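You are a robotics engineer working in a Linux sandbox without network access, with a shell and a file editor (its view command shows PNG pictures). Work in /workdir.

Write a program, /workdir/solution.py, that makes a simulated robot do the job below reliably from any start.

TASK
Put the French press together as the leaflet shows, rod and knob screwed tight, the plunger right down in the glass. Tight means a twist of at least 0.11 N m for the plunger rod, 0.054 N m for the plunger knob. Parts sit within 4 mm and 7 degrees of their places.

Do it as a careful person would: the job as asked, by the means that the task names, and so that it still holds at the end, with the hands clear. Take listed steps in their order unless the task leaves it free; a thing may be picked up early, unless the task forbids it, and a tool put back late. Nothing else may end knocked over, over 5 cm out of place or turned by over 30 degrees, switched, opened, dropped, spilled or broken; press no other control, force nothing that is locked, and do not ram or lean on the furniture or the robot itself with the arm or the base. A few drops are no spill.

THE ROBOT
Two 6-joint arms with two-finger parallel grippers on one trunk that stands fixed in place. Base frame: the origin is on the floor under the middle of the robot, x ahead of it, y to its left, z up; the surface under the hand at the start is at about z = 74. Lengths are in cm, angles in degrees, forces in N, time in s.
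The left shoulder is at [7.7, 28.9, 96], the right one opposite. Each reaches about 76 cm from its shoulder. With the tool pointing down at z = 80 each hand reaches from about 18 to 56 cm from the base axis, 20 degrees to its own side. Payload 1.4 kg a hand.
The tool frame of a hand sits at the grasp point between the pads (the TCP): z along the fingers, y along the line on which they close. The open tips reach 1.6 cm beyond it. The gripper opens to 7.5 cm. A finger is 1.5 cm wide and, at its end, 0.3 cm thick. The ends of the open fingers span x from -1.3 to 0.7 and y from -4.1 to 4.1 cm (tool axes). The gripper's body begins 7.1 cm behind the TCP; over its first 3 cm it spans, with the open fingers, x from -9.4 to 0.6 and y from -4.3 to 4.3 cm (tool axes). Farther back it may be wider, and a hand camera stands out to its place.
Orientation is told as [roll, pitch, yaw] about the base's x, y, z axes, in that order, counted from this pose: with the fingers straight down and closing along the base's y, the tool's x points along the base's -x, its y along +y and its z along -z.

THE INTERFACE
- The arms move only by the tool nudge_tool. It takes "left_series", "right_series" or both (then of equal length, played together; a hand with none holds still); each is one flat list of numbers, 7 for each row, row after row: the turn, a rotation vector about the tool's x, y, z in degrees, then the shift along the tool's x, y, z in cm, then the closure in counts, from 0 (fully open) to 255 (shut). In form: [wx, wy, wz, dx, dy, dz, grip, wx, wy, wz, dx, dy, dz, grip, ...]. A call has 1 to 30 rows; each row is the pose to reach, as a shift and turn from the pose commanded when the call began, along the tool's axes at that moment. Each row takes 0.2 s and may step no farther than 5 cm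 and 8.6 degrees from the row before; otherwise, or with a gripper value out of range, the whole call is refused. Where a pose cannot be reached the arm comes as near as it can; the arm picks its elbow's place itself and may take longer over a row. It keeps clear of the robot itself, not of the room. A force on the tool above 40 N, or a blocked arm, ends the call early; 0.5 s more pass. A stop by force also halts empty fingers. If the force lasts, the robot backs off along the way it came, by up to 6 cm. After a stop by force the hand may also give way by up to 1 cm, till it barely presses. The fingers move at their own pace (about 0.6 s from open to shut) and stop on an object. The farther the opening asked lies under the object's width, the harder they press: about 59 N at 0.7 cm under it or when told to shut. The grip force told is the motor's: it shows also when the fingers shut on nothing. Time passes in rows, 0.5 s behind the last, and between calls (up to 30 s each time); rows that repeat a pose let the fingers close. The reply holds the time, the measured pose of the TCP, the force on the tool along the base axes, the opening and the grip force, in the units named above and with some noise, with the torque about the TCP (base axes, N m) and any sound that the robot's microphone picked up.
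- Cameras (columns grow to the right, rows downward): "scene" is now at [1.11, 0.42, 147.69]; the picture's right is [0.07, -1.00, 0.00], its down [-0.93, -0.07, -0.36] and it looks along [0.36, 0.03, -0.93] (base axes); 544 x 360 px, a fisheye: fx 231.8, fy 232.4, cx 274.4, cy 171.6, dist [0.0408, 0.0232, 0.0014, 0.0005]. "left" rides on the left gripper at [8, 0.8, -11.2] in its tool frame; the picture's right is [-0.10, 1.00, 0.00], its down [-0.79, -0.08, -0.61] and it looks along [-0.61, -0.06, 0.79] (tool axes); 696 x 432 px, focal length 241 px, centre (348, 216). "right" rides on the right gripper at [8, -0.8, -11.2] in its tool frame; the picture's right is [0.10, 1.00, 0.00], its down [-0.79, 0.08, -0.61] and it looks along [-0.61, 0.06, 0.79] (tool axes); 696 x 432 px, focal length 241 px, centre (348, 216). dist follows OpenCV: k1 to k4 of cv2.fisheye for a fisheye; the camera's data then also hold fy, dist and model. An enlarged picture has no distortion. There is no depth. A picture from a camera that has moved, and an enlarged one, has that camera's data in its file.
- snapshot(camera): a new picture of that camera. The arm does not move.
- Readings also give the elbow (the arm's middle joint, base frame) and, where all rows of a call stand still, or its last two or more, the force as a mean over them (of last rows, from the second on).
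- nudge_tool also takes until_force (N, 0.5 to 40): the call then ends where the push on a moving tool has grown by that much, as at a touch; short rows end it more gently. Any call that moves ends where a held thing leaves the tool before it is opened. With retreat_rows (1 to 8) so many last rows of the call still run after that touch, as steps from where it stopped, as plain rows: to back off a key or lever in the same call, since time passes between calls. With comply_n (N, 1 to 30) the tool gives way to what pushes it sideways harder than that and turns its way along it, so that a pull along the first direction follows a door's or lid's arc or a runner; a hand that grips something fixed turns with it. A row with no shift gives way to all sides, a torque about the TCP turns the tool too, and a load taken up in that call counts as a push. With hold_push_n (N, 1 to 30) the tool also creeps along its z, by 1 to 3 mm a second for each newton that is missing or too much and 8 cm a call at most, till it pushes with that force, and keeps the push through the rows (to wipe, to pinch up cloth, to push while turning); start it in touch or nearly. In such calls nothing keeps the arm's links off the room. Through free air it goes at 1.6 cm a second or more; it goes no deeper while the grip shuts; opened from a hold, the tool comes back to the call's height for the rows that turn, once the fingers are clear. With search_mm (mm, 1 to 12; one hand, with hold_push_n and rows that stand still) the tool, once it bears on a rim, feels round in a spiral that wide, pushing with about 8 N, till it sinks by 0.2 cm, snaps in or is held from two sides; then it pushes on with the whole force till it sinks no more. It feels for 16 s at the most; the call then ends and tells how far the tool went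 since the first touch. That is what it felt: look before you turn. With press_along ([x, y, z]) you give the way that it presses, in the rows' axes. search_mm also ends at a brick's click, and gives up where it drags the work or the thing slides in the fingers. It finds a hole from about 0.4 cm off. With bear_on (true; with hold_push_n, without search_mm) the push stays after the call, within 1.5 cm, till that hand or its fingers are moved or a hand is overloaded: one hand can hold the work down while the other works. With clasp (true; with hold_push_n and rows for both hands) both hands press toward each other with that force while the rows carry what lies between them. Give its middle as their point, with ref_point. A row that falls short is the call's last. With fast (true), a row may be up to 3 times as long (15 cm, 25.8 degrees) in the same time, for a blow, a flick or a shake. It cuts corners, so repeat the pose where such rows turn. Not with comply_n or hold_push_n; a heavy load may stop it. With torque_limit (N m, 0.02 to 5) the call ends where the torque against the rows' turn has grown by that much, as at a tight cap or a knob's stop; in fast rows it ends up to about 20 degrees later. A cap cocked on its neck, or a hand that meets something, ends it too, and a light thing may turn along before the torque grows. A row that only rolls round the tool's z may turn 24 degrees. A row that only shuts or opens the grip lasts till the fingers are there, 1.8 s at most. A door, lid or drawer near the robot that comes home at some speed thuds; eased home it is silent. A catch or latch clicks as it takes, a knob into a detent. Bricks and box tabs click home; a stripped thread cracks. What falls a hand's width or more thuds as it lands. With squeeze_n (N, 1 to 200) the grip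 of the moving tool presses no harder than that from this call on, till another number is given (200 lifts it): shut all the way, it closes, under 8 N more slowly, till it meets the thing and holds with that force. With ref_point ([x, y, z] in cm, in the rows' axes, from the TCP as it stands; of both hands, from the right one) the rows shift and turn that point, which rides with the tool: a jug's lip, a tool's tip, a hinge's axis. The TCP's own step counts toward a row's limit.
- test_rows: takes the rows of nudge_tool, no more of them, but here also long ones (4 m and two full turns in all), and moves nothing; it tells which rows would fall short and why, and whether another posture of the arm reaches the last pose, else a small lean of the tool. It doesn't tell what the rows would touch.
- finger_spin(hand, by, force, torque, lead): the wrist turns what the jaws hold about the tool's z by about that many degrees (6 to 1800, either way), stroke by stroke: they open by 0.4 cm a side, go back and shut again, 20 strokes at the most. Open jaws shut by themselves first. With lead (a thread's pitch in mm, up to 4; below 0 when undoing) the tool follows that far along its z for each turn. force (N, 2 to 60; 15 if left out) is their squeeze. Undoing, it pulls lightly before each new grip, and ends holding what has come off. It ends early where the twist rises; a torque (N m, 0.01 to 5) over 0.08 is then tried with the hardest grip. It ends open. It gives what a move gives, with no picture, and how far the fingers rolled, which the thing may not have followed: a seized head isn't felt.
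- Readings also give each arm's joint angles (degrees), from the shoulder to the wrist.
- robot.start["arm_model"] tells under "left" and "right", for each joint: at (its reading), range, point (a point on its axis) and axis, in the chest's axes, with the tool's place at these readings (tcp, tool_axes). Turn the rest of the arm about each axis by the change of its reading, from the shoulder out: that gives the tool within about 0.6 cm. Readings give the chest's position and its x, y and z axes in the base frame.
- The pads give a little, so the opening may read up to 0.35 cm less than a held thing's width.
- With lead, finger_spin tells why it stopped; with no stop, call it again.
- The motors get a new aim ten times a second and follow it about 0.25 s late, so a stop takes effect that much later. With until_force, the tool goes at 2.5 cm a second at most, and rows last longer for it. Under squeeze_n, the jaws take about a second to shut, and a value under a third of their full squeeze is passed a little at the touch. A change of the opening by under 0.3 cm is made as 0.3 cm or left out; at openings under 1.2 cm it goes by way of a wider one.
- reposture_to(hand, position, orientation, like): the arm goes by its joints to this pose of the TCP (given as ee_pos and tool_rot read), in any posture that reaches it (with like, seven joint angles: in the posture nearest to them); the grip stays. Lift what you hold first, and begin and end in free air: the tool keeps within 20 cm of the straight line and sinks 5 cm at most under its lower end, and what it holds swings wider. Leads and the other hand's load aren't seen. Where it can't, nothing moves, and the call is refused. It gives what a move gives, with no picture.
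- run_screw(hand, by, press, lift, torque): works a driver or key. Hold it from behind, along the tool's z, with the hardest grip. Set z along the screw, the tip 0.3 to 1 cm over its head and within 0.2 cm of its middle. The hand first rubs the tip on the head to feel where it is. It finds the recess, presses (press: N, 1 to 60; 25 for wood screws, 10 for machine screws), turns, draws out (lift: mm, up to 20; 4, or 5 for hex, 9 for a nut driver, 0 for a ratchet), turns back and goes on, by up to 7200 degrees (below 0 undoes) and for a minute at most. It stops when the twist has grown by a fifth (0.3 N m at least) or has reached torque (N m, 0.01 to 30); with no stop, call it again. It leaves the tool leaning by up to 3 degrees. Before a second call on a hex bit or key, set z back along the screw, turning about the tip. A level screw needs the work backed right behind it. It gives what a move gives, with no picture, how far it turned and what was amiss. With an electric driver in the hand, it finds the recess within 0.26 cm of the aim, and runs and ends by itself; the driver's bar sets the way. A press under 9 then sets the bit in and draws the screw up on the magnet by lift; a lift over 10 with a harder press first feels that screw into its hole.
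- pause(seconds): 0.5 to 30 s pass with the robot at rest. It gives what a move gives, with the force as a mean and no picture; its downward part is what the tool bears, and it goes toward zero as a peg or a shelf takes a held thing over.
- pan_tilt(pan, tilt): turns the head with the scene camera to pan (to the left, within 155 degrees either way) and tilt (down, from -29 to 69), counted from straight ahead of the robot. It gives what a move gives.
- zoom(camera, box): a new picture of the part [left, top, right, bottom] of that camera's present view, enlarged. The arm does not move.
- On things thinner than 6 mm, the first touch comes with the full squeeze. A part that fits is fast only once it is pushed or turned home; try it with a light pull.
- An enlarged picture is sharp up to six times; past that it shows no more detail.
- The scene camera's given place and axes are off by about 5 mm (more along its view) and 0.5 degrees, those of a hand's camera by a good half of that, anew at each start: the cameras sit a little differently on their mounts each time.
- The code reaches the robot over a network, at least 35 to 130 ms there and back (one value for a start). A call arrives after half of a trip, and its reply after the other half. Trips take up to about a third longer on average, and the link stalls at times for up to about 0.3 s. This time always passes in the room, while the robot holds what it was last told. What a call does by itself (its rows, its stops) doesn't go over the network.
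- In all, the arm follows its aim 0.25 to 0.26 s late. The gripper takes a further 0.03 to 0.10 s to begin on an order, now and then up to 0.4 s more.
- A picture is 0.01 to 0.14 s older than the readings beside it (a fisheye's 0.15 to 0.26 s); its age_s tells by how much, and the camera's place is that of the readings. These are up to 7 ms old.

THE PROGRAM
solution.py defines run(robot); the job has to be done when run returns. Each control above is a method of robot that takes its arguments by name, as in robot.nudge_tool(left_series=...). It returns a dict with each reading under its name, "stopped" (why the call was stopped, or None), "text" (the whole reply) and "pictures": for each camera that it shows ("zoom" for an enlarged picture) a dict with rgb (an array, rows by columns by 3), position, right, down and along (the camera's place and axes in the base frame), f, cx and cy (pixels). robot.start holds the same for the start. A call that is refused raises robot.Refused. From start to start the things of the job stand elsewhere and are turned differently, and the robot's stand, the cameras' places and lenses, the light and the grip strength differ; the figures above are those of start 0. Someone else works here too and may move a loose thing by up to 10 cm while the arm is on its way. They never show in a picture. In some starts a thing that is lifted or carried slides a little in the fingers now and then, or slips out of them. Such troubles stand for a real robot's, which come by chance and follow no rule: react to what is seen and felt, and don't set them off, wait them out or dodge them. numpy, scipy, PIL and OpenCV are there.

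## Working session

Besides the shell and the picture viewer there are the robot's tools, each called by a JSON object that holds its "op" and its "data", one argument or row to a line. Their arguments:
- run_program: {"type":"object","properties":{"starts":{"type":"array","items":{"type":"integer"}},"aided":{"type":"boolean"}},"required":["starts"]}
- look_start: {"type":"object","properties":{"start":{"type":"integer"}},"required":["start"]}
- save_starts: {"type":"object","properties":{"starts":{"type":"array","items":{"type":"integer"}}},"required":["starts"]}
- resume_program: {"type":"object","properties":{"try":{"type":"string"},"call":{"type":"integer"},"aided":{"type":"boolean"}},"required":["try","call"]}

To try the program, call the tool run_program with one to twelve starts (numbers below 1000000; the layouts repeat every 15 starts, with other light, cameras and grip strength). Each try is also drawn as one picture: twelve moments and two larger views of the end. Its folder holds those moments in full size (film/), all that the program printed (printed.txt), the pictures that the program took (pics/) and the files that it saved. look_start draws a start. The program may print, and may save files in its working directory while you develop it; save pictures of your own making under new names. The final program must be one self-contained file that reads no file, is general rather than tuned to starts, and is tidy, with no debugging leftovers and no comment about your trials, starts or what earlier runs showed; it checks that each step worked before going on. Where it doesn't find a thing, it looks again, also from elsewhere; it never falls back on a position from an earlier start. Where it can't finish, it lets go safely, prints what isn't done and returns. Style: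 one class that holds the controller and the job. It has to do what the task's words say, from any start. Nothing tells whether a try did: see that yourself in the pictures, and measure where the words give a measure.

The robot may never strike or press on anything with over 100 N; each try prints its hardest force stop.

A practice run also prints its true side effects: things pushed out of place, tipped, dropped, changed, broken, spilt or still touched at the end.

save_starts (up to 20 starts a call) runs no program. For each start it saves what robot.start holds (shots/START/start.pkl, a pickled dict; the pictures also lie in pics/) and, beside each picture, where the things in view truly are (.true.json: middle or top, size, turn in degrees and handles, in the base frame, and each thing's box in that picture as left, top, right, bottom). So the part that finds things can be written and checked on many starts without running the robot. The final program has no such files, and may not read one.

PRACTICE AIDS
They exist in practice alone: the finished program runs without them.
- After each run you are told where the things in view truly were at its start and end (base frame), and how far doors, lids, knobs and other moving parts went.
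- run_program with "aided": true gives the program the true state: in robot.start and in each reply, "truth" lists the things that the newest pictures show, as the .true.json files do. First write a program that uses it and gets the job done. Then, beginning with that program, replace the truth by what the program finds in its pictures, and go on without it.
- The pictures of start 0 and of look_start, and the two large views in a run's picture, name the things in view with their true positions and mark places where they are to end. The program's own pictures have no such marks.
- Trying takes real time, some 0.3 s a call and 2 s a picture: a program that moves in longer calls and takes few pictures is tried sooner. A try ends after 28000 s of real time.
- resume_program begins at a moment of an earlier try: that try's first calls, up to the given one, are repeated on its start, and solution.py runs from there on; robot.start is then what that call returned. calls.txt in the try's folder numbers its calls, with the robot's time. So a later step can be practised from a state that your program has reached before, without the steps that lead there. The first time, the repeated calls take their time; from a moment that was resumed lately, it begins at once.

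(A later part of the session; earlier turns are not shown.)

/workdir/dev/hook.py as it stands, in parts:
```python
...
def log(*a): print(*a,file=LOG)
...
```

{"op": "run_program", "data": {
  "starts": [15,16,17,18,19,20,21,23,25,26,27,28],
  "aided": true
}}

```text
start 15: the program ran to its end; ended at 1098 s after 524 calls; force stops 0; side effects: none; picture: runs/051_start15/film.png
truly, at the start (base frame, cm): press frame middle [45.4, -16.9, 78.4], turned -138.0 degrees; glass beaker middle [62.4, -31.6, 80.1], turned 131.0 degrees; cross plate middle [56.6, -0.8, 75.8], turned 88.0 degrees; silver mesh middle [49.7, 19.8, 76.2], turned -79.0 degrees; red spacer middle [51.4, 11.0, 76.2], turned -79.0 degrees; gold mesh middle [40.9, 18.1, 76.2], turned -79.0 degrees; spiral plate middle [42.6, 9.3, 76.3], turned -79.0 degrees; splash guard middle [27.0, 4.1, 75.2], turned 120.0 degrees; copper lid middle [25.8, -19.7, 75.3], turned -129.0 degrees; guide bush middle [54.9, -9.7, 74.4], turned -10.0 degrees; plunger rod middle [57.0, 16.7, 83.1], turned -169.0 degrees; plunger knob middle [33.6, -7.2, 75.5], turned 25.0 degrees; drying board middle [48.6, 15.0, 75.3], turned -79.0 degrees
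truly, at the end (base frame, cm): press frame middle [45.4, -16.9, 78.4], turned -138.0 degrees; glass beaker middle [62.4, -31.6, 80.1], turned 131.0 degrees; cross plate middle [37.9, -1.0, 75.8], turned 109.0 degrees; silver mesh middle [37.8, -1.0, 75.0], turned 120.0 degrees; red spacer middle [37.8, -1.0, 75.4], turned -69.0 degrees; gold mesh middle [37.9, -1.0, 75.8], turned -121.0 degrees; spiral plate middle [37.9, -1.0, 76.3], turned -1.0 degrees; splash guard middle [28.6, 13.4, 75.2], turned 158.0 degrees; copper lid middle [25.8, -19.7, 75.3], turned -129.0 degrees; guide bush middle [54.9, -9.7, 74.4], turned -10.0 degrees; plunger rod middle [37.9, -1.0, 85.5], turned 127.0 degrees; plunger knob middle [33.6, -7.2, 75.5], turned 25.0 degrees; drying board middle [48.6, 15.0, 75.3], turned -79.0 degrees; press leaflet middle [73.5, 6.3, 87.3], turned -87.0 degrees

start 16: the program ran to its end; ended at 1115 s after 452 calls; force stops 0; side effects: none; picture: runs/051_start16/film.png
truly, at the start (base frame, cm): press frame middle [62.6, 16.8, 78.4], turned 28.0 degrees; glass beaker middle [48.9, 2.6, 80.1], turned 124.0 degrees; cross plate middle [59.3, -10.8, 75.8], turned -100.0 degrees; silver mesh middle [43.8, 30.6, 76.2], turned -91.0 degrees; red spacer middle [43.6, 21.6, 76.2], turned -91.0 degrees; gold mesh middle [34.8, 30.8, 76.2], turned -91.0 degrees; spiral plate middle [34.6, 21.8, 76.3], turned -91.0 degrees; splash guard middle [37.9, -29.3, 75.2], turned -130.0 degrees; copper lid middle [40.7, -9.9, 75.3], turned 9.0 degrees; guide bush middle [52.2, -22.3, 74.4], turned 160.0 degrees; plunger rod middle [50.2, 26.0, 83.1], turned 179.0 degrees; plunger knob middle [42.9, -20.2, 75.5], turned 80.0 degrees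; price sign middle [38.0, -47.0, 77.0], turned -86.0 degrees; drying board middle [41.7, 26.2, 75.3], turned -91.0 degrees; slate middle [54.0, -46.0, 74.7], turned -90.0 degrees
truly, at the end (base frame, cm): press frame middle [62.6, 16.8, 78.4], turned 28.0 degrees; glass beaker middle [52.2, -13.8, 80.1], turned 116.0 degrees; cross plate middle [36.0, 0.8, 75.8], turned 65.0 degrees; silver mesh middle [36.0, 0.9, 75.0], turned 125.0 degrees; red spacer middle [36.0, 0.8, 75.4], turned -80.0 degrees; gold mesh middle [36.0, 0.8, 75.8], turned -175.0 degrees; spiral plate middle [36.0, 0.8, 76.3], turned -145.0 degrees; splash guard middle [37.9, -29.3, 75.2], turned -130.0 degrees; copper lid middle [40.7, -9.9, 75.3], turned 9.0 degrees; guide bush middle [52.2, -22.3, 74.4], turned 160.0 degrees; plunger rod middle [38.9, 17.2, 74.6], turned 88.0 degrees; plunger knob middle [42.9, -20.2, 75.5], turned 80.0 degrees; price sign middle [38.0, -47.0, 77.0], turned -86.0 degrees; drying board middle [41.7, 26.2, 75.3], turned -91.0 degrees; slate middle [54.0, -46.0, 74.7], turned -90.0 degrees
failed at step 6 <run_path>.Trouble: it went wrong 5 times

start 17: the program ran to its end; ended at 1053 s after 526 calls; force stops 0; side effects: none; picture: runs/051_start17/film.png
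truly, at the start (base frame, cm): press frame middle [49.5, -20.0, 78.4], turned 126.0 degrees; glass beaker middle [58.0, -33.9, 80.1], turned -109.0 degrees; cross plate middle [39.5, 16.4, 75.8], turned 128.0 degrees; silver mesh middle [62.0, 24.7, 76.2], turned -103.0 degrees; red spacer middle [59.9, 16.0, 76.2], turned -103.0 degrees; gold mesh middle [53.3, 26.8, 76.2], turned -103.0 degrees; spiral plate middle [51.2, 18.1, 76.3], turned -103.0 degrees; splash guard middle [51.2, -2.9, 75.2], turned -71.0 degrees; copper lid middle [69.6, -23.2, 75.3], turned -42.0 degrees; guide bush middle [34.2, -19.6, 74.4], turned -99.0 degrees; plunger rod middle [67.3, 18.8, 83.1], turned 167.0 degrees; plunger knob middle [38.1, -11.1, 75.5], turned 24.0 degrees; drying board middle [59.0, 20.8, 75.3], turned -103.0 degrees
truly, at the end (base frame, cm): press frame middle [49.5, -20.0, 78.4], turned 126.0 degrees; glass beaker middle [58.0, -33.9, 80.1], turned -109.0 degrees; cross plate middle [37.7, 1.0, 75.8], turned 98.0 degrees; silver mesh middle [37.8, 1.0, 75.0], turned -121.0 degrees; red spacer middle [37.7, 1.0, 75.4], turned 138.0 degrees; gold mesh middle [37.8, 0.9, 75.8], turned -28.0 degrees; spiral plate middle [37.7, 1.0, 76.3], turned -129.0 degrees; splash guard middle [51.2, -2.9, 75.2], turned -71.0 degrees; copper lid middle [69.6, -23.2, 75.3], turned -42.0 degrees; guide bush middle [34.2, -19.6, 74.4], turned -99.0 degrees; plunger rod middle [37.7, 1.0, 85.5], turned 152.0 degrees; plunger knob middle [38.1, -11.1, 75.5], turned 24.0 degrees; price sign middle [38.0, -57.0, 77.0], turned -86.0 degrees; drying board middle [58.9, 20.8, 75.3], turned -104.0 degrees; slate middle [54.0, -56.0, 74.7], turned -90.0 degrees

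start 18: the program ran to its end; ended at 958 s after 465 calls; force stops 0; side effects: none; picture: runs/051_start18/film.png
truly, at the start (base frame, cm): press frame middle [57.8, -4.6, 78.4], turned -144.0 degrees; glass beaker middle [49.7, -23.9, 80.1], turned -59.0 degrees; cross plate middle [62.3, -26.3, 75.8], turned 56.0 degrees; silver mesh middle [55.4, 26.4, 76.2], turned -86.0 degrees; red spacer middle [56.0, 17.4, 76.2], turned -86.0 degrees; gold mesh middle [46.4, 25.7, 76.2], turned -86.0 degrees; spiral plate middle [47.0, 16.8, 76.3], turned -86.0 degrees; splash guard middle [31.4, -23.2, 75.2], turned -71.0 degrees; copper lid middle [36.4, 1.1, 75.3], turned 96.0 degrees; guide bush middle [46.1, -11.2, 74.4], turned 26.0 degrees; plunger rod middle [62.2, 22.3, 83.1], turned -176.0 degrees; plunger knob middle [29.3, -14.4, 75.5], turned -153.0 degrees; drying board middle [53.7, 21.7, 75.3], turned -86.0 degrees
truly, at the end (base frame, cm): press frame middle [57.8, -4.6, 78.4], turned -144.0 degrees; glass beaker middle [49.7, -23.9, 80.1], turned -59.0 degrees; cross plate middle [30.1, -6.0, 75.8], turned -158.0 degrees; silver mesh middle [30.0, -6.0, 75.0], turned 115.0 degrees; red spacer middle [30.1, -6.1, 75.4], turned 150.0 degrees; gold mesh middle [30.1, -6.1, 75.8], turned 132.0 degrees; spiral plate middle [30.1, -6.0, 76.3], turned -162.0 degrees; splash guard middle [31.4, -23.2, 75.2], turned -71.0 degrees; copper lid middle [32.7, 7.8, 75.3], turned 94.0 degrees; guide bush middle [46.1, -11.2, 74.4], turned 26.0 degrees; plunger rod middle [47.0, 3.2, 74.6], turned -176.0 degrees; plunger knob middle [29.3, -14.4, 75.5], turned -153.0 degrees; price sign middle [33.0, -57.0, 77.0], turned -86.0 degrees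; slate middle [49.0, -56.0, 74.7], turned -90.0 degrees; drying board middle [53.6, 21.8, 75.3], turned -86.0 degrees
failed at step 6 <run_path>.Trouble: it went wrong 5 times

start 19: the program ran to its end; ended at 586 s after 287 calls; force stops 0; side effects: none; picture: runs/051_start19/film.png
truly, at the start (base frame, cm): press frame middle [69.0, -14.8, 78.4], turned 74.0 degrees; glass beaker middle [49.3, -25.8, 80.1], turned -71.0 degrees; cross plate middle [63.2, -3.1, 75.8], turned -3.0 degrees; silver mesh middle [52.4, 24.9, 76.2], turned -120.0 degrees; red spacer middle [48.0, 17.1, 76.2], turned -120.0 degrees; gold mesh middle [44.6, 29.4, 76.2], turned -120.0 degrees; spiral plate middle [40.2, 21.6, 76.3], turned -120.0 degrees; splash guard middle [52.1, -6.8, 75.2], turned 19.0 degrees; copper lid middle [50.4, -40.3, 75.3], turned -46.0 degrees; guide bush middle [31.5, -10.6, 74.4], turned 101.0 degrees; plunger rod middle [55.8, 17.8, 83.1], turned 150.0 degrees; plunger knob middle [42.8, -16.3, 75.5], turned -121.0 degrees; drying board middle [48.5, 22.0, 75.3], turned -120.0 degrees
truly, at the end (base frame, cm): press frame middle [69.0, -14.8, 78.4], turned 74.0 degrees; glass beaker middle [49.3, -25.8, 80.1], turned -71.0 degrees; cross plate middle [35.6, 2.3, 75.8], turned -19.0 degrees; silver mesh middle [35.5, 2.3, 75.0], turned 166.0 degrees; red spacer middle [35.6, 2.2, 75.4], turned -87.0 degrees; gold mesh middle [35.6, 2.3, 75.8], turned -153.0 degrees; spiral plate middle [35.5, 2.3, 76.3], turned -135.0 degrees; splash guard middle [52.1, -6.8, 75.2], turned 19.0 degrees; copper lid middle [50.4, -40.3, 75.3], turned -46.0 degrees; guide bush middle [31.5, -10.6, 74.4], turned 101.0 degrees; plunger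 rod middle [36.9, -2.9, 76.3], turned 32.0 degrees; plunger knob middle [42.8, -16.3, 75.5], turned -121.0 degrees; price sign middle [38.0, -57.0, 77.0], turned -86.0 degrees; drying board middle [48.5, 22.1, 75.3], turned -120.0 degrees; slate middle [54.0, -56.0, 74.7], turned -90.0 degrees
failed at step 6 <run_path>.Trouble: it went wrong 5 times

start 20: the program ran to its end; ended at 1005 s after 451 calls; force stops 0; side effects: none; picture: runs/051_start20/film.png
truly, at the start (base frame, cm): press frame middle [48.5, -10.4, 78.4], turned -98.0 degrees; glass beaker middle [53.8, -26.9, 80.1], turned -163.0 degrees; cross plate middle [38.2, 9.2, 75.8], turned 171.0 degrees; silver mesh middle [57.8, 25.0, 76.2], turned -94.0 degrees; red spacer middle [57.2, 16.0, 76.2], turned -94.0 degrees; gold mesh middle [48.9, 25.7, 76.2], turned -94.0 degrees; spiral plate middle [48.2, 16.7, 76.3], turned -94.0 degrees; splash guard middle [58.7, -14.2, 75.2], turned 10.0 degrees; copper lid middle [39.7, -27.6, 75.3], turned 2.0 degrees; guide bush middle [36.2, -5.7, 74.4], turned -83.0 degrees; plunger rod middle [64.0, 20.1, 83.1], turned 176.0 degrees; plunger knob middle [40.3, 1.2, 75.5], turned 24.0 degrees; drying board middle [55.5, 20.7, 75.3], turned -94.0 degrees
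truly, at the end (base frame, cm): press frame middle [48.5, -10.4, 78.4], turned -98.0 degrees; glass beaker middle [53.8, -26.9, 80.1], turned -163.0 degrees; silver mesh middle [33.1, 0.7, 75.0], turned -11.0 degrees; red spacer middle [33.1, 0.7, 75.4], turned -141.0 degrees; gold mesh middle [48.8, 25.9, 76.6], turned -95.0 degrees; spiral plate middle [48.2, 16.7, 76.3], turned -94.0 degrees; splash guard middle [58.7, -14.2, 75.2], turned 10.0 degrees; copper lid middle [39.7, -27.6, 75.3], turned 2.0 degrees; guide bush middle [36.2, -5.7, 74.4], turned -83.0 degrees; plunger rod middle [64.0, 20.1, 83.1], turned 176.0 degrees; plunger knob middle [40.3, 1.2, 75.5], turned 24.0 degrees; price sign middle [38.0, -57.0, 77.0], turned -86.0 degrees; drying board middle [55.5, 20.7, 75.3], turned -94.0 degrees; slate middle [54.0, -56.0, 74.7], turned -90.0 degrees
failed at step 3 <run_path>.Trouble: it went wrong 5 times
failed at step 4 <run_path>.Trouble: it went wrong 5 times
failed at step 5 <run_path>.Trouble: it went wrong 5 times
failed at step 6 <run_path>.Trouble: it went wrong 5 times

start 21: the program ran to its end; ended at 870 s after 440 calls; force stops 0; side effects: none; picture: runs/051_start21/film.png
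truly, at the start (base frame, cm): press frame middle [45.9, -11.4, 78.4], turned -171.0 degrees; glass beaker middle [71.8, -19.7, 80.1], turned 99.0 degrees; cross plate middle [45.3, 1.8, 75.8], turned 6.0 degrees; silver mesh middle [49.9, 26.8, 76.2], turned -74.0 degrees; red spacer middle [52.4, 18.2, 76.2], turned -74.0 degrees; gold mesh middle [41.3, 24.3, 76.2], turned -74.0 degrees; spiral plate middle [43.8, 15.6, 76.3], turned -74.0 degrees; splash guard middle [59.8, 1.8, 75.2], turned 7.0 degrees; copper lid middle [62.9, -29.0, 75.3], turned -170.0 degrees; guide bush middle [63.1, -13.0, 74.4], turned -165.0 degrees; plunger rod middle [57.4, 24.3, 83.1], turned -164.0 degrees; plunger knob middle [53.8, -21.6, 75.5], turned 171.0 degrees; drying board middle [49.2, 21.9, 75.3], turned -74.0 degrees
truly, at the end (base frame, cm): press frame middle [37.9, -19.3, 78.4], turned -159.0 degrees; glass beaker middle [71.8, -19.7, 80.1], turned 99.0 degrees; cross plate middle [36.4, 1.9, 75.8], turned -77.0 degrees; silver mesh middle [36.4, 1.8, 75.0], turned -92.0 degrees; red spacer middle [36.3, 1.9, 75.4], turned -55.0 degrees; gold mesh middle [36.4, 1.8, 75.8], turned -86.0 degrees; spiral plate middle [36.3, 1.9, 76.3], turned -12.0 degrees; splash guard middle [59.8, 1.8, 75.2], turned 7.0 degrees; copper lid middle [62.9, -29.0, 75.3], turned -170.0 degrees; guide bush middle [63.1, -13.0, 74.4], turned -165.0 degrees; plunger rod middle [49.2, 3.3, 74.6], turned -165.0 degrees; plunger knob middle [53.8, -21.6, 75.5], turned 171.0 degrees; price sign middle [38.0, -57.0, 77.0], turned -86.0 degrees; drying board middle [49.4, 22.3, 75.3], turned -74.0 degrees; slate middle [54.0, -56.0, 74.7], turned -90.0 degrees
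failed at step 6 <run_path>.Trouble: it went wrong 5 times

start 23: the program ran to its end; ended at 917 s after 416 calls; force stops 0; side effects: none; picture: runs/051_start23/film.png
truly, at the start (base frame, cm): press frame middle [60.0, -12.3, 78.4], turned 94.0 degrees; glass beaker middle [26.7, -16.6, 80.1], turned 128.0 degrees; cross plate middle [39.9, -2.4, 75.8], turned 21.0 degrees; silver mesh middle [39.6, 27.6, 76.2], turned -112.0 degrees; red spacer middle [36.2, 19.3, 76.2], turned -112.0 degrees; gold mesh middle [31.3, 31.0, 76.2], turned -112.0 degrees; spiral plate middle [27.9, 22.7, 76.3], turned -112.0 degrees; splash guard middle [44.1, -12.9, 75.2], turned 67.0 degrees; copper lid middle [47.1, -29.1, 75.3], turned -53.0 degrees; guide bush middle [31.3, -3.7, 74.4], turned -98.0 degrees; plunger rod middle [43.9, 21.0, 83.1], turned 158.0 degrees; plunger knob middle [34.4, 6.2, 75.5], turned -98.0 degrees; price sign middle [28.0, -52.0, 77.0], turned -86.0 degrees; drying board middle [36.1, 24.2, 75.3], turned -112.0 degrees; slate middle [44.0, -51.0, 74.7], turned -90.0 degrees; press leaflet middle [66.4, 21.6, 87.3], turned -97.0 degrees
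truly, at the end (base frame, cm): press frame middle [60.0, -12.2, 78.4], turned 89.0 degrees; glass beaker middle [59.9, -14.5, 80.5], turned 120.0 degrees; silver mesh middle [39.6, 27.6, 76.2], turned -112.0 degrees; red spacer middle [36.2, 19.3, 76.2], turned -112.0 degrees; gold mesh middle [31.3, 31.0, 76.2], turned -112.0 degrees; spiral plate middle [27.9, 22.7, 76.3], turned -112.0 degrees; splash guard middle [60.0, -14.5, 86.6], turned 27.0 degrees; copper lid middle [60.0, -14.4, 88.2], turned -14.0 degrees; guide bush middle [60.0, -14.5, 90.0], turned -115.0 degrees; plunger rod middle [60.0, -14.5, 86.3], turned 21.0 degrees; plunger knob middle [60.0, -14.5, 95.8], turned -169.0 degrees; price sign middle [28.0, -52.0, 77.0], turned -86.0 degrees; drying board middle [36.1, 24.2, 75.3], turned -112.0 degrees; slate middle [44.0, -51.0, 74.7], turned -90.0 degrees

start 25: the program ran to its end; ended at 720 s after 356 calls; force stops 0; side effects: none; picture: runs/051_start25/film.png
truly, at the start (base frame, cm): press frame middle [55.7, -9.3, 78.4], turned -7.0 degrees; glass beaker middle [49.9, -40.1, 80.1], turned -23.0 degrees; cross plate middle [51.4, -27.3, 75.8], turned -152.0 degrees; silver mesh middle [45.0, 16.2, 76.2], turned -99.0 degrees; red spacer middle [43.6, 7.3, 76.2], turned -99.0 degrees; gold mesh middle [36.1, 17.7, 76.2], turned -99.0 degrees; spiral plate middle [34.7, 8.8, 76.3], turned -99.0 degrees; splash guard middle [40.5, -16.3, 75.2], turned -141.0 degrees; copper lid middle [26.3, -36.9, 75.3], turned 20.0 degrees; plunger rod middle [50.7, 10.8, 83.1], turned 171.0 degrees; plunger knob middle [37.7, -5.0, 75.5], turned -50.0 degrees; price sign middle [28.0, -57.0, 77.0], turned -86.0 degrees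; slate middle [44.0, -56.0, 74.7], turned -90.0 degrees; drying board middle [42.3, 12.1, 75.3], turned -99.0 degrees
truly, at the end (base frame, cm): press frame middle [55.7, -9.3, 78.4], turned -7.0 degrees; glass beaker middle [49.9, -40.1, 80.1], turned -23.0 degrees; cross plate middle [32.5, -1.4, 75.8], turned -130.0 degrees; silver mesh middle [32.5, -1.4, 75.0], turned 147.0 degrees; red spacer middle [32.4, -1.4, 75.4], turned -13.0 degrees; gold mesh middle [32.4, -1.4, 75.8], turned -62.0 degrees; spiral plate middle [32.4, -1.4, 76.3], turned -130.0 degrees; splash guard middle [40.5, -16.3, 75.2], turned -141.0 degrees; copper lid middle [26.3, -36.9, 75.3], turned 20.0 degrees; guide bush middle [57.6, -20.6, 74.4], turned -33.0 degrees; plunger rod middle [32.5, -1.4, 85.5], turned -128.0 degrees; plunger knob middle [37.7, -5.0, 75.5], turned -50.0 degrees; price sign middle [28.0, -57.0, 77.0], turned -86.0 degrees; drying board middle [42.4, 12.1, 75.3], turned -99.0 degrees; slate middle [44.0, -56.0, 74.7], turned -90.0 degrees

start 26: the program ran to its end; ended at 1291 s after 597 calls; force stops 0; side effects: none; picture: runs/051_start26/film.png
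truly, at the start (base frame, cm): press frame middle [49.7, -11.2, 78.4], turned 177.0 degrees; glass beaker middle [45.6, -43.5, 80.1], turned -40.0 degrees; cross plate middle [60.6, 1.9, 75.8], turned -124.0 degrees; silver mesh middle [52.9, 24.6, 76.2], turned -86.0 degrees; red spacer middle [53.5, 15.6, 76.2], turned -86.0 degrees; gold mesh middle [43.9, 24.0, 76.2], turned -86.0 degrees; spiral plate middle [44.5, 15.0, 76.3], turned -86.0 degrees; splash guard middle [59.3, -30.7, 75.2], turned -2.0 degrees; copper lid middle [71.7, -32.5, 75.3], turned 19.0 degrees; guide bush middle [54.3, -18.4, 74.4], turned 125.0 degrees; plunger rod middle [59.7, 20.6, 83.1], turned -176.0 degrees; plunger knob middle [43.2, -1.0, 75.5], turned 168.0 degrees; drying board middle [51.2, 20.0, 75.3], turned -86.0 degrees
truly, at the end (base frame, cm): press frame middle [42.6, -27.1, 78.4], turned -147.0 degrees; glass beaker middle [45.6, -43.5, 80.1], turned -40.0 degrees; cross plate middle [38.1, -1.4, 75.8], turned -118.0 degrees; silver mesh middle [38.1, -1.4, 75.0], turned -87.0 degrees; red spacer middle [38.1, -1.4, 75.4], turned -80.0 degrees; gold mesh middle [38.1, -1.4, 75.8], turned -124.0 degrees; spiral plate middle [38.1, -1.4, 76.3], turned -133.0 degrees; splash guard middle [59.3, -30.7, 75.2], turned -2.0 degrees; copper lid middle [71.7, -32.5, 75.3], turned 19.0 degrees; guide bush middle [54.3, -18.4, 74.4], turned 125.0 degrees; plunger rod middle [44.3, -7.3, 76.0], turned -108.0 degrees; plunger knob middle [43.2, -1.0, 75.5], turned 168.0 degrees; price sign middle [43.0, -57.0, 77.0], turned -86.0 degrees; drying board middle [51.2, 20.0, 75.3], turned -86.0 degrees
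failed at step 6 <run_path>.Trouble: it went wrong 5 times

start 27: the program ran to its end; ended at 917 s after 439 calls; force stops 3, the hardest at 44 N; side effects: none; picture: runs/051_start27/film.png
truly, at the start (base frame, cm): press frame middle [38.2, -17.8, 78.4], turned 124.0 degrees; glass beaker middle [53.0, -27.1, 80.1], turned 115.0 degrees; cross plate middle [48.7, 25.4, 75.8], turned 169.0 degrees; silver mesh middle [48.6, 12.7, 76.2], turned -72.0 degrees; red spacer middle [51.3, 4.1, 76.2], turned -72.0 degrees; gold mesh middle [40.0, 9.9, 76.2], turned -72.0 degrees; spiral plate middle [42.8, 1.3, 76.3], turned -72.0 degrees; splash guard middle [48.3, -38.8, 75.2], turned 0.0 degrees; copper lid middle [21.4, 2.3, 75.3], turned 54.0 degrees; guide bush middle [51.7, -12.0, 74.4], turned 148.0 degrees; plunger rod middle [56.1, 10.4, 83.1], turned -162.0 degrees; plunger knob middle [31.2, -35.7, 75.5], turned 15.0 degrees; drying board middle [48.0, 7.8, 75.3], turned -72.0 degrees
truly, at the end (base frame, cm): press frame middle [38.2, -17.8, 78.4], turned 124.0 degrees; glass beaker middle [53.0, -27.1, 80.1], turned 115.0 degrees; cross plate middle [31.2, 0.5, 75.8], turned 124.0 degrees; silver mesh middle [31.3, 0.5, 75.0], turned -127.0 degrees; red spacer middle [31.2, 0.5, 75.4], turned -94.0 degrees; gold mesh middle [31.1, 0.5, 75.8], turned -147.0 degrees; spiral plate middle [31.2, 0.5, 76.3], turned 171.0 degrees; splash guard middle [48.3, -38.8, 75.2], turned 0.0 degrees; copper lid middle [21.4, 2.3, 75.3], turned 54.0 degrees; guide bush middle [51.7, -12.0, 74.4], turned 148.0 degrees; plunger rod middle [28.4, 15.8, 74.6], turned 35.0 degrees; plunger knob middle [31.2, -35.7, 75.5], turned 15.0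 degrees; price sign middle [28.0, -57.0, 77.0], turned -86.0 degrees; slate middle [44.0, -56.0, 74.7], turned -90.0 degrees; drying board middle [48.0, 7.8, 75.3], turned -72.0 degrees
failed at step 4 <run_path>.Trouble: it went wrong 5 times
failed at step 6 <run_path>.Trouble: it went wrong 5 times

start 28: the program ran to its end; ended at 1196 s after 492 calls; force stops 0; side effects: none; picture: runs/051_start28/film.png
truly, at the start (base frame, cm): press frame middle [50.7, 3.9, 78.4], turned -69.0 degrees; glass beaker middle [57.0, -11.2, 80.1], turned 154.0 degrees; cross plate middle [47.5, -14.9, 75.8], turned 7.0 degrees; silver mesh middle [50.2, 31.7, 76.2], turned -78.0 degrees; red spacer middle [52.0, 22.9, 76.2], turned -78.0 degrees; gold mesh middle [41.3, 29.9, 76.2], turned -78.0 degrees; spiral plate middle [43.1, 21.1, 76.3], turned -78.0 degrees; splash guard middle [29.6, -14.3, 75.2], turned -2.0 degrees; copper lid middle [35.1, 1.3, 75.3], turned -17.0 degrees; guide bush middle [52.8, -28.8, 74.4], turned -96.0 degrees; plunger rod middle [57.4, 28.6, 83.1], turned -168.0 degrees; plunger knob middle [42.7, -7.4, 75.5], turned 160.0 degrees; price sign middle [28.0, -47.0, 77.0], turned -86.0 degrees; drying board middle [49.1, 26.9, 75.3], turned -78.0 degrees; slate middle [44.0, -46.0, 74.7], turned -90.0 degrees; press leaflet middle [74.8, 17.4, 87.3], turned -88.0 degrees
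truly, at the end (base frame, cm): press frame middle [50.7, 3.9, 78.4], turned -69.0 degrees; glass beaker middle [57.0, -11.2, 80.1], turned 154.0 degrees; cross plate middle [35.2, -7.4, 75.8], turned 135.0 degrees; silver mesh middle [39.2, -7.7, 75.0], turned 72.0 degrees; red spacer middle [35.2, -7.5, 75.3], turned -140.0 degrees; gold mesh middle [35.2, -7.5, 75.7], turned -167.0 degrees; spiral plate middle [35.2, -7.4, 76.1], turned 134.0 degrees; splash guard middle [29.6, -14.3, 75.2], turned -2.0 degrees; copper lid middle [35.1, 1.4, 75.3], turned -17.0 degrees; guide bush middle [52.8, -28.8, 74.4], turned -96.0 degrees; plunger rod middle [25.3, -6.4, 75.6], turned -65.0 degrees; plunger knob middle [42.9, -7.5, 75.5], turned 159.0 degrees; price sign middle [28.0, -47.0, 77.0], turned -86.0 degrees; slate middle [44.0, -46.0, 74.7], turned -90.0 degrees; drying board middle [49.1, 27.0, 75.3], turned -78.0 degrees
failed at step 6 <run_path>.Trouble: it went wrong 5 times
```

```bash
cd /workdir; cat > dev/dr.sh <<'EOF'
#!/bin/bash
grep -E 'PLAN|^STEP|DROP|FALLEN|^>>|pick|PUT' runs/$1/log.txt | grep -v "test drop" | sed "s/  */ /g; s/\[ /[/g; s/\([ \[-]\)0\./\1./g; s/ q \[.*//; s/{'centre'://; s/'foot_top_z': //; s/Trouble: //; s/ call.*//; s/plunger //; s/True True/SURE/; s/ mesh\| spacer\| plate//" | cut -c1-125
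EOF
chmod +x dev/dr.sh; for s in 15 16 17 18 19 20; do echo "== $s"; dev/dr.sh 051_start$s | uniq; done
```

```text
== 15
PLAN {2: 'lift', 3: 'over', 4: 'travel', 5: 'over', 1: 0, 6: 'topple'}
STEP 0
STEP 1
 pick right cross lean 32
 PUT cross [35. . 74.]
STEP 2
 pick left silver lean 0
 DROP lift silver [49.55 20.17 78.99]
 FALLEN silver SURE [49.83 20.29 75.81] axis [-. . 1.] true  [49.7, 19.8, 76.2], [76.0, 76.4]}
 pick left silver lean 0
STEP 3
 pick left red lean 0
 DROP over red [35.09 -.31 79.18]
 FALLEN red False False [37.35 -.2 74.99] axis [.24 . .97] true  [35.5, -.7, 75.4], [75.2, 75.6]}
STEP 4
 pick left gold lean 0
 DROP travel gold [39.52 12.52 81.76]
 FALLEN gold SURE [37.93 13.07 74.91] axis [.05 . 1. ] true  [38.1, 12.7, 75.0], [74.8, 75.2]}
 pick left gold lean 0
STEP 5
 pick left spiral lean 0
 DROP over spiral [34.92 -.39 79.07]
 FALLEN spiral SURE [30.68 1.16 75.37] axis [-.33 .09 .94] true  [30.9, .9, 75.4], [73.7, 77.1]}
 pick left spiral lean 0
>> the fingers did not close on the spiral.
 FALLEN spiral SURE [30.96 1.6 75.16] axis [-.21 -.1 .97] true  [31.1, 1.3, 75.4], [73.8, 77.0]}
 pick right spiral lean 8
>> the spiral is not where it was.
 FALLEN spiral SURE [30.99 1.59 75.11] axis [-.21 -.08 .97] true  [31.1, 1.3, 75.4], [73.8, 77.0]}
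 pick right spiral lean 8
>> the spiral is not where it was.
 FALLEN spiral SURE [31. 1.58 75.1 ] axis [-.21 -.07 .98] true  [31.1, 1.3, 75.4], [73.8, 77.0]}
 pick right spiral lean 0
STEP 6
 pick left rod lean 24
 DROP topple rod [25.82 -10.61 76.4 ]
 FALLEN rod SURE [25.75 -2.17 74.56] axis [-.02 .98 .19] true  [25.7, -.9, 76.0], [73.8, 78.2]}
 pick left splash guard lean 0
 PUT splash guard [28. 14. 74.]
 pick right rod lean 72
>> the rod is not where it was.
 FALLEN rod SURE [28.99 -1.4 74.36] axis [.11 .99 .06] true  [29.5, .5, 74.6], [73.4, 75.8]}
 pick right rod lean 80
STEP 7
== 16
PLAN {2: 'over', 3: 'travel', 4: 'over', 5: 'travel', 1: 'travel', 6: 'over'}
STEP 0
STEP 1
 pick right cross lean 32
 PUT cross [36. 1. 74.]
 DROP travel cross [42.47 -3.32 77.88]
 FALLEN cross SURE [42.54 -3.6 76.07] axis [.01 .01 1. ] true  [42.5, -3.9, 75.8], [74.0, 77.6]}
 pick right cross lean 0
 PUT cross [36. 1. 74.]
STEP 2
 pick left silver lean 0
 DROP over silver [35.98 1.22 78.81]
 FALLEN silver SURE [35.96 1.21 74.44] axis [.21 .18 .96] true  [36.0, .8, 75.0], [74.8, 75.2]}
STEP 3
 pick left red lean 0
 DROP travel red [35.11 5.43 81.91]
 FALLEN red SURE [35. 5.48 74.86] axis [-.09 .24 .97] true  [34.9, 5.1, 75.0], [73.8, 76.1]}
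 pick left red lean 0
STEP 4
 pick left gold lean 0
 DROP over gold [35.96 1.36 78.99]
 FALLEN gold SURE [36.2 .42 75.4 ] axis [-.12 -.03 .99] true  [36.0, .8, 75.8], [75.6, 76.0]}
STEP 5
 pick left spiral lean 0
 DROP travel spiral [34.69 22.28 79. ]
 FALLEN spiral SURE [34.67 22.36 76.08] axis [.02 . 1. ] true  [34.6, 21.8, 76.3], [76.0, 76.6]}
 pick left spiral lean 0
STEP 6
 pick left rod lean 16
 DROP over rod [36.49 1.28 79. ]
 FALLEN rod False False [31.75 8.65 74.8 ] axis [-.74 .68 . ] true  [38.9, 17.2, 74.6], [73.2, 76.0]}
>> the rod is nowhere to be seen.
 FALLEN rod False False [32.65 8.35 74.8 ] axis [-.74 .68 . ] true  [38.9, 17.2, 74.6], [73.2, 76.0]}
>> the rod is nowhere to be seen.
 FALLEN rod False False [31.75 7.17 74.8 ] axis [-.84 .54 . ] true  [38.9, 17.2, 74.6], [73.2, 76.0]}
>> the rod is nowhere to be seen.
 FALLEN rod True False [51.2 1.02 81.86] axis [.1 .17 .98] true  [38.9, 17.2, 74.6], [73.2, 76.0]}
 pick left glass beaker lean 48
 PUT glass beaker [52. -13. 74.]
 pick left rod lean 32
>> the rod is not where it was.
== 17
PLAN {2: 'over', 3: 'travel', 4: 'travel', 5: 'lift', 1: 'travel', 6: 'over'}
STEP 0
STEP 1
 pick left cross lean 0
 PUT cross [35. -2. 74.]
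 DROP travel cross [35.97 1.83 79.54]
 FALLEN cross SURE [37.01 1.4 75.69] axis [.02 -. 1. ] true  [37.4, 1.4, 75.8], [74.0, 77.6]}
STEP 2
 pick left silver lean 24
 DROP over silver [36.69 1.41 78.91]
 FALLEN cross SURE [36.91 1.42 75.74] axis [. . 1.] true  [37.4, 1.4, 75.8], [74.0, 77.6]}
 FALLEN silver SURE [36.51 1.62 74.38] axis [.02 -.05 1. ] true  [37.5, 1.4, 75.0], [74.8, 75.2]}
STEP 3
 pick left red lean 24
 DROP travel red [49.57 5.66 88.62]
 FALLEN cross SURE [36.91 1.38 75.79] axis [. -.01 1. ] true  [37.4, 1.4, 75.8], [74.0, 77.6]}
 FALLEN red SURE [49.65 5.58 73.92] axis [-.01 -.01 1. ] true  [50.0, 5.5, 74.2], [74.0, 74.4]}
 pick left red lean 0
STEP 4
 pick left gold lean 0
 DROP travel gold [48.37 13.09 86.69]
>> the left arm is too short.
 FALLEN cross SURE [36.96 1.2 75.78] axis [-. -. 1.] true  [37.5, 1.2, 75.8], [74.0, 77.6]}
 FALLEN gold SURE [48.35 12.89 74.52] axis [-.03 -.16 .99] true  [48.8, 12.8, 74.7], [73.9, 75.5]}
 pick left gold lean 0
STEP 5
 pick left spiral lean 0
 DROP lift spiral [50.82 18.01 79.05]
 FALLEN cross SURE [37.06 1.14 75.78] axis [-. -. 1.] true  [37.6, 1.2, 75.8], [74.0, 77.6]}
 FALLEN spiral SURE [51.09 17.95 76.81] axis [.39 -.14 .91] true  [51.7, 17.9, 76.7], [75.1, 78.3]}
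 pick left spiral lean 32
STEP 6
 pick left rod lean 48
 DROP over rod [37.67 1.22 79.23]
 FALLEN cross SURE [37.28 1.03 75.78] axis [-. -. 1.] true  [37.8, 1.0, 75.8], [74.0, 77.6]}
 FALLEN rod SURE [45.84 2.63 75.19] axis [.95 .29 -.08] true  [46.5, 3.1, 76.0], [73.2, 78.8]}
 FALLEN cross SURE [37.24 .94 75.78] axis [-. -. 1.] true  [37.8, 1.0, 75.8], [74.0, 77.6]}
 FALLEN rod SURE [45.24 2.83 76.29] axis [.95 .25 -.19] true  [46.5, 3.1, 76.0], [73.2, 78.8]}
>> there is no room to work with the rod.
 FALLEN cross SURE [37.23 .94 75.78] axis [-. -. 1.] true  [37.8, 1.0, 75.8], [74.0, 77.6]}
 FALLEN rod SURE [45.28 2.83 76.26] axis [.95 .24 -.19] true  [46.5, 3.1, 76.0], [73.2, 78.8]}
 FALLEN cross SURE [37.22 .94 75.78] axis [-. -. 1.] true  [37.8, 1.0, 75.8], [74.0, 77.6]}
 FALLEN rod SURE [45.76 2.87 75.91] axis [.95 .24 -.18] true  [46.5, 3.1, 76.0], [73.2, 78.8]}
>> there is no room to work with the rod.
 FALLEN cross SURE [37.22 .94 75.78] axis [-. -. 1.] true  [37.8, 1.0, 75.8], [74.0, 77.6]}
 FALLEN rod SURE [45.71 2.91 76.05] axis [.95 .24 -.19] true  [46.5, 3.1, 76.0], [73.2, 78.8]}
 FALLEN cross SURE [37.26 .9 75.79] axis [-. -. 1.] true  [37.8, 1.0, 75.8], [74.0, 77.6]}
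 FALLEN rod SURE [45.75 2.75 75.91] axis [.94 .31 -.13] true  [46.5, 3.1, 76.0], [73.2, 78.8]}
 pick left rod lean 80
STEP 7
== 18
PLAN {2: 'over', 3: 'travel', 4: 'travel', 5: 'lift', 1: 'travel', 6: 'travel'}
STEP 0
STEP 1
 pick right cross lean 24
 PUT cross [30. -7. 74.]
 DROP travel cross [44.84 -32.6 90.66]
 FALLEN cross SURE [44.6 -32.4 75.67] axis [.02 -.01 1. ] true  [45.2, -32.1, 75.8], [74.0, 77.6]}
 pick right cross lean 0
 PUT cross [29. -6. 74.]
STEP 2
 pick left silver lean 0
 DROP over silver [29.23 -5.89 79.07]
 FALLEN silver SURE [29.11 -5.56 74.53] axis [-.06 .03 1. ] true  [29.8, -5.7, 75.0], [74.8, 75.2]}
STEP 3
 pick left red lean 0
 DROP travel red [40.33 7.27 85.06]
 FALLEN red SURE [40.21 7.15 74.19] axis [-. -. 1.] true  [40.8, 7.4, 74.2], [74.0, 74.4]}
 pick left red lean 0
STEP 4
 pick left gold lean 0
 DROP travel gold [39.11 14.09 89.38]
 FALLEN gold SURE [39.04 14.09 74.14] axis [.02 -. 1. ] true  [39.6, 14.3, 74.2], [74.0, 74.4]}
 pick left gold lean 0
STEP 5
 pick left spiral lean 0
 DROP lift spiral [46.48 16.62 79.11]
 FALLEN spiral SURE [46.48 16.58 76.32] axis [.01 -.02 1. ] true  [47.0, 16.8, 76.3], [76.0, 76.6]}
 pick left spiral lean 0
STEP 6
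 pick left rod lean 32
 DROP travel rod [45.76 12.48 84.71]
 FALLEN rod SURE [45.04 3.85 76.44] axis [.04 -1. -. ] true  [47.0, 3.2, 74.6], [73.4, 75.8]}
 pick left rod lean 72
>> the fingers did not close on the rod.
 FALLEN rod SURE [44.97 3.81 76.61] axis [.01 -1. .05] true  [47.0, 3.2, 74.6], [73.4, 75.8]}
 pick left rod lean 72
>> the fingers did not close on the rod.
 FALLEN rod SURE [44.85 3.81 76.84] axis [-.01 -1. .08] true  [47.0, 3.2, 74.6], [73.4, 75.8]}
 pick left rod lean 72
>> the fingers did not close on the rod.
 FALLEN rod SURE [45.04 3.81 76.48] axis [.03 -1. .03] true  [47.0, 3.2, 74.6], [73.4, 75.8]}
 pick left rod lean 72
>> the fingers did not close on the rod.
== 19
PLAN {2: 'over', 3: 'over', 4: 'over', 5: 'lift', 1: 0, 6: 'topple'}
STEP 0
STEP 1
 pick left cross lean 48
 PUT cross [35. 2. 74.]
STEP 2
 pick left silver lean 0
 DROP over silver [35.52 2.02 79.16]
 FALLEN silver SURE [34.05 2.17 75.05] axis [.25 -.1 .96] true  [35.6, 2.2, 75.0], [74.8, 75.2]}
STEP 3
 pick left red lean 0
 DROP over red [35.38 2.05 78.99]
 FALLEN red False False [34.92 4.84 74.99] axis [.12 .21 .97] true  [35.6, 2.2, 75.4], [75.2, 75.6]}
STEP 4
 pick left gold lean 0
 DROP over gold [35.04 2. 79.16]
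 FALLEN gold SURE [34.44 2.58 74.89] axis [.13 -.16 .98] true  [35.6, 2.2, 75.8], [75.6, 76.0]}
STEP 5
 pick left spiral lean 0
 DROP lift spiral [39.93 21.54 79.02]
 FALLEN spiral SURE [39.95 21.58 76.25] axis [.02 -.02 1. ] true  [40.2, 21.6, 76.3], [76.0, 76.6]}
 pick left spiral lean 0
STEP 6
 pick left rod lean 24
 DROP topple rod [36.89 -12.88 76.45]
 FALLEN rod SURE [37.97 -5.49 72.72] axis [.02 1. .07] true  [36.9, -2.9, 76.3], [73.8, 78.9]}
>> there is no room to work with the rod.
 FALLEN rod SURE [37.99 -5.5 72.67] axis [.03 1. .06] true  [36.9, -2.9, 76.3], [73.8, 78.9]}
>> there is no room to work with the rod.
 FALLEN rod SURE [38. -5.5 72.63] axis [.03 1. .06] true  [36.9, -2.9, 76.3], [73.8, 78.9]}
>> there is no room to work with the rod.
 FALLEN rod SURE [38.02 -5.5 72.58] axis [.03 1. .05] true  [36.9, -2.9, 76.3], [73.8, 78.9]}
>> there is no room to work with the rod.
== 20
PLAN {2: 'travel', 3: 'over', 4: 'travel', 5: 'over', 1: 0, 6: 'topple'}
STEP 0
STEP 1
 pick left cross lean 0
 PUT cross [33. 1. 74.]
STEP 2
 pick left silver lean 24
 DROP travel silver [49.81 19.91 84.05]
 FALLEN silver SURE [50.45 21.14 75.92] axis [.13 .35 .93] true  [50.5, 20.7, 76.1], [74.5, 77.6]}
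 pick left silver lean 0
STEP 3
 pick left red lean 24
 DROP over red [33.05 1.15 79.05]
 FALLEN red SURE [33.01 .99 75.38] axis [-.01 -.02 1. ] true  [33.1, .7, 75.4], [75.2, 75.6]}
>> the cross is nowhere to be seen.
 FALLEN red SURE [33. .99 75.38] axis [-.01 -.02 1. ] true  [33.1, .7, 75.4], [75.2, 75.6]}
>> the cross is nowhere to be seen.
 FALLEN red SURE [33. 1.01 75.38] axis [-.01 -.02 1. ] true  [33.1, .7, 75.4], [75.2, 75.6]}
>> the cross is nowhere to be seen.
 FALLEN red SURE [33. 1.02 75.38] axis [-.01 -.02 1. ] true  [33.1, .7, 75.4], [75.2, 75.6]}
>> the cross is nowhere to be seen.
STEP 4
>> the cross is nowhere to be seen.
>> the gold is nowhere to be seen.
>> the cross is nowhere to be seen.
STEP 5
>> the cross is nowhere to be seen.
STEP 6
>> the cross is nowhere to be seen.
```

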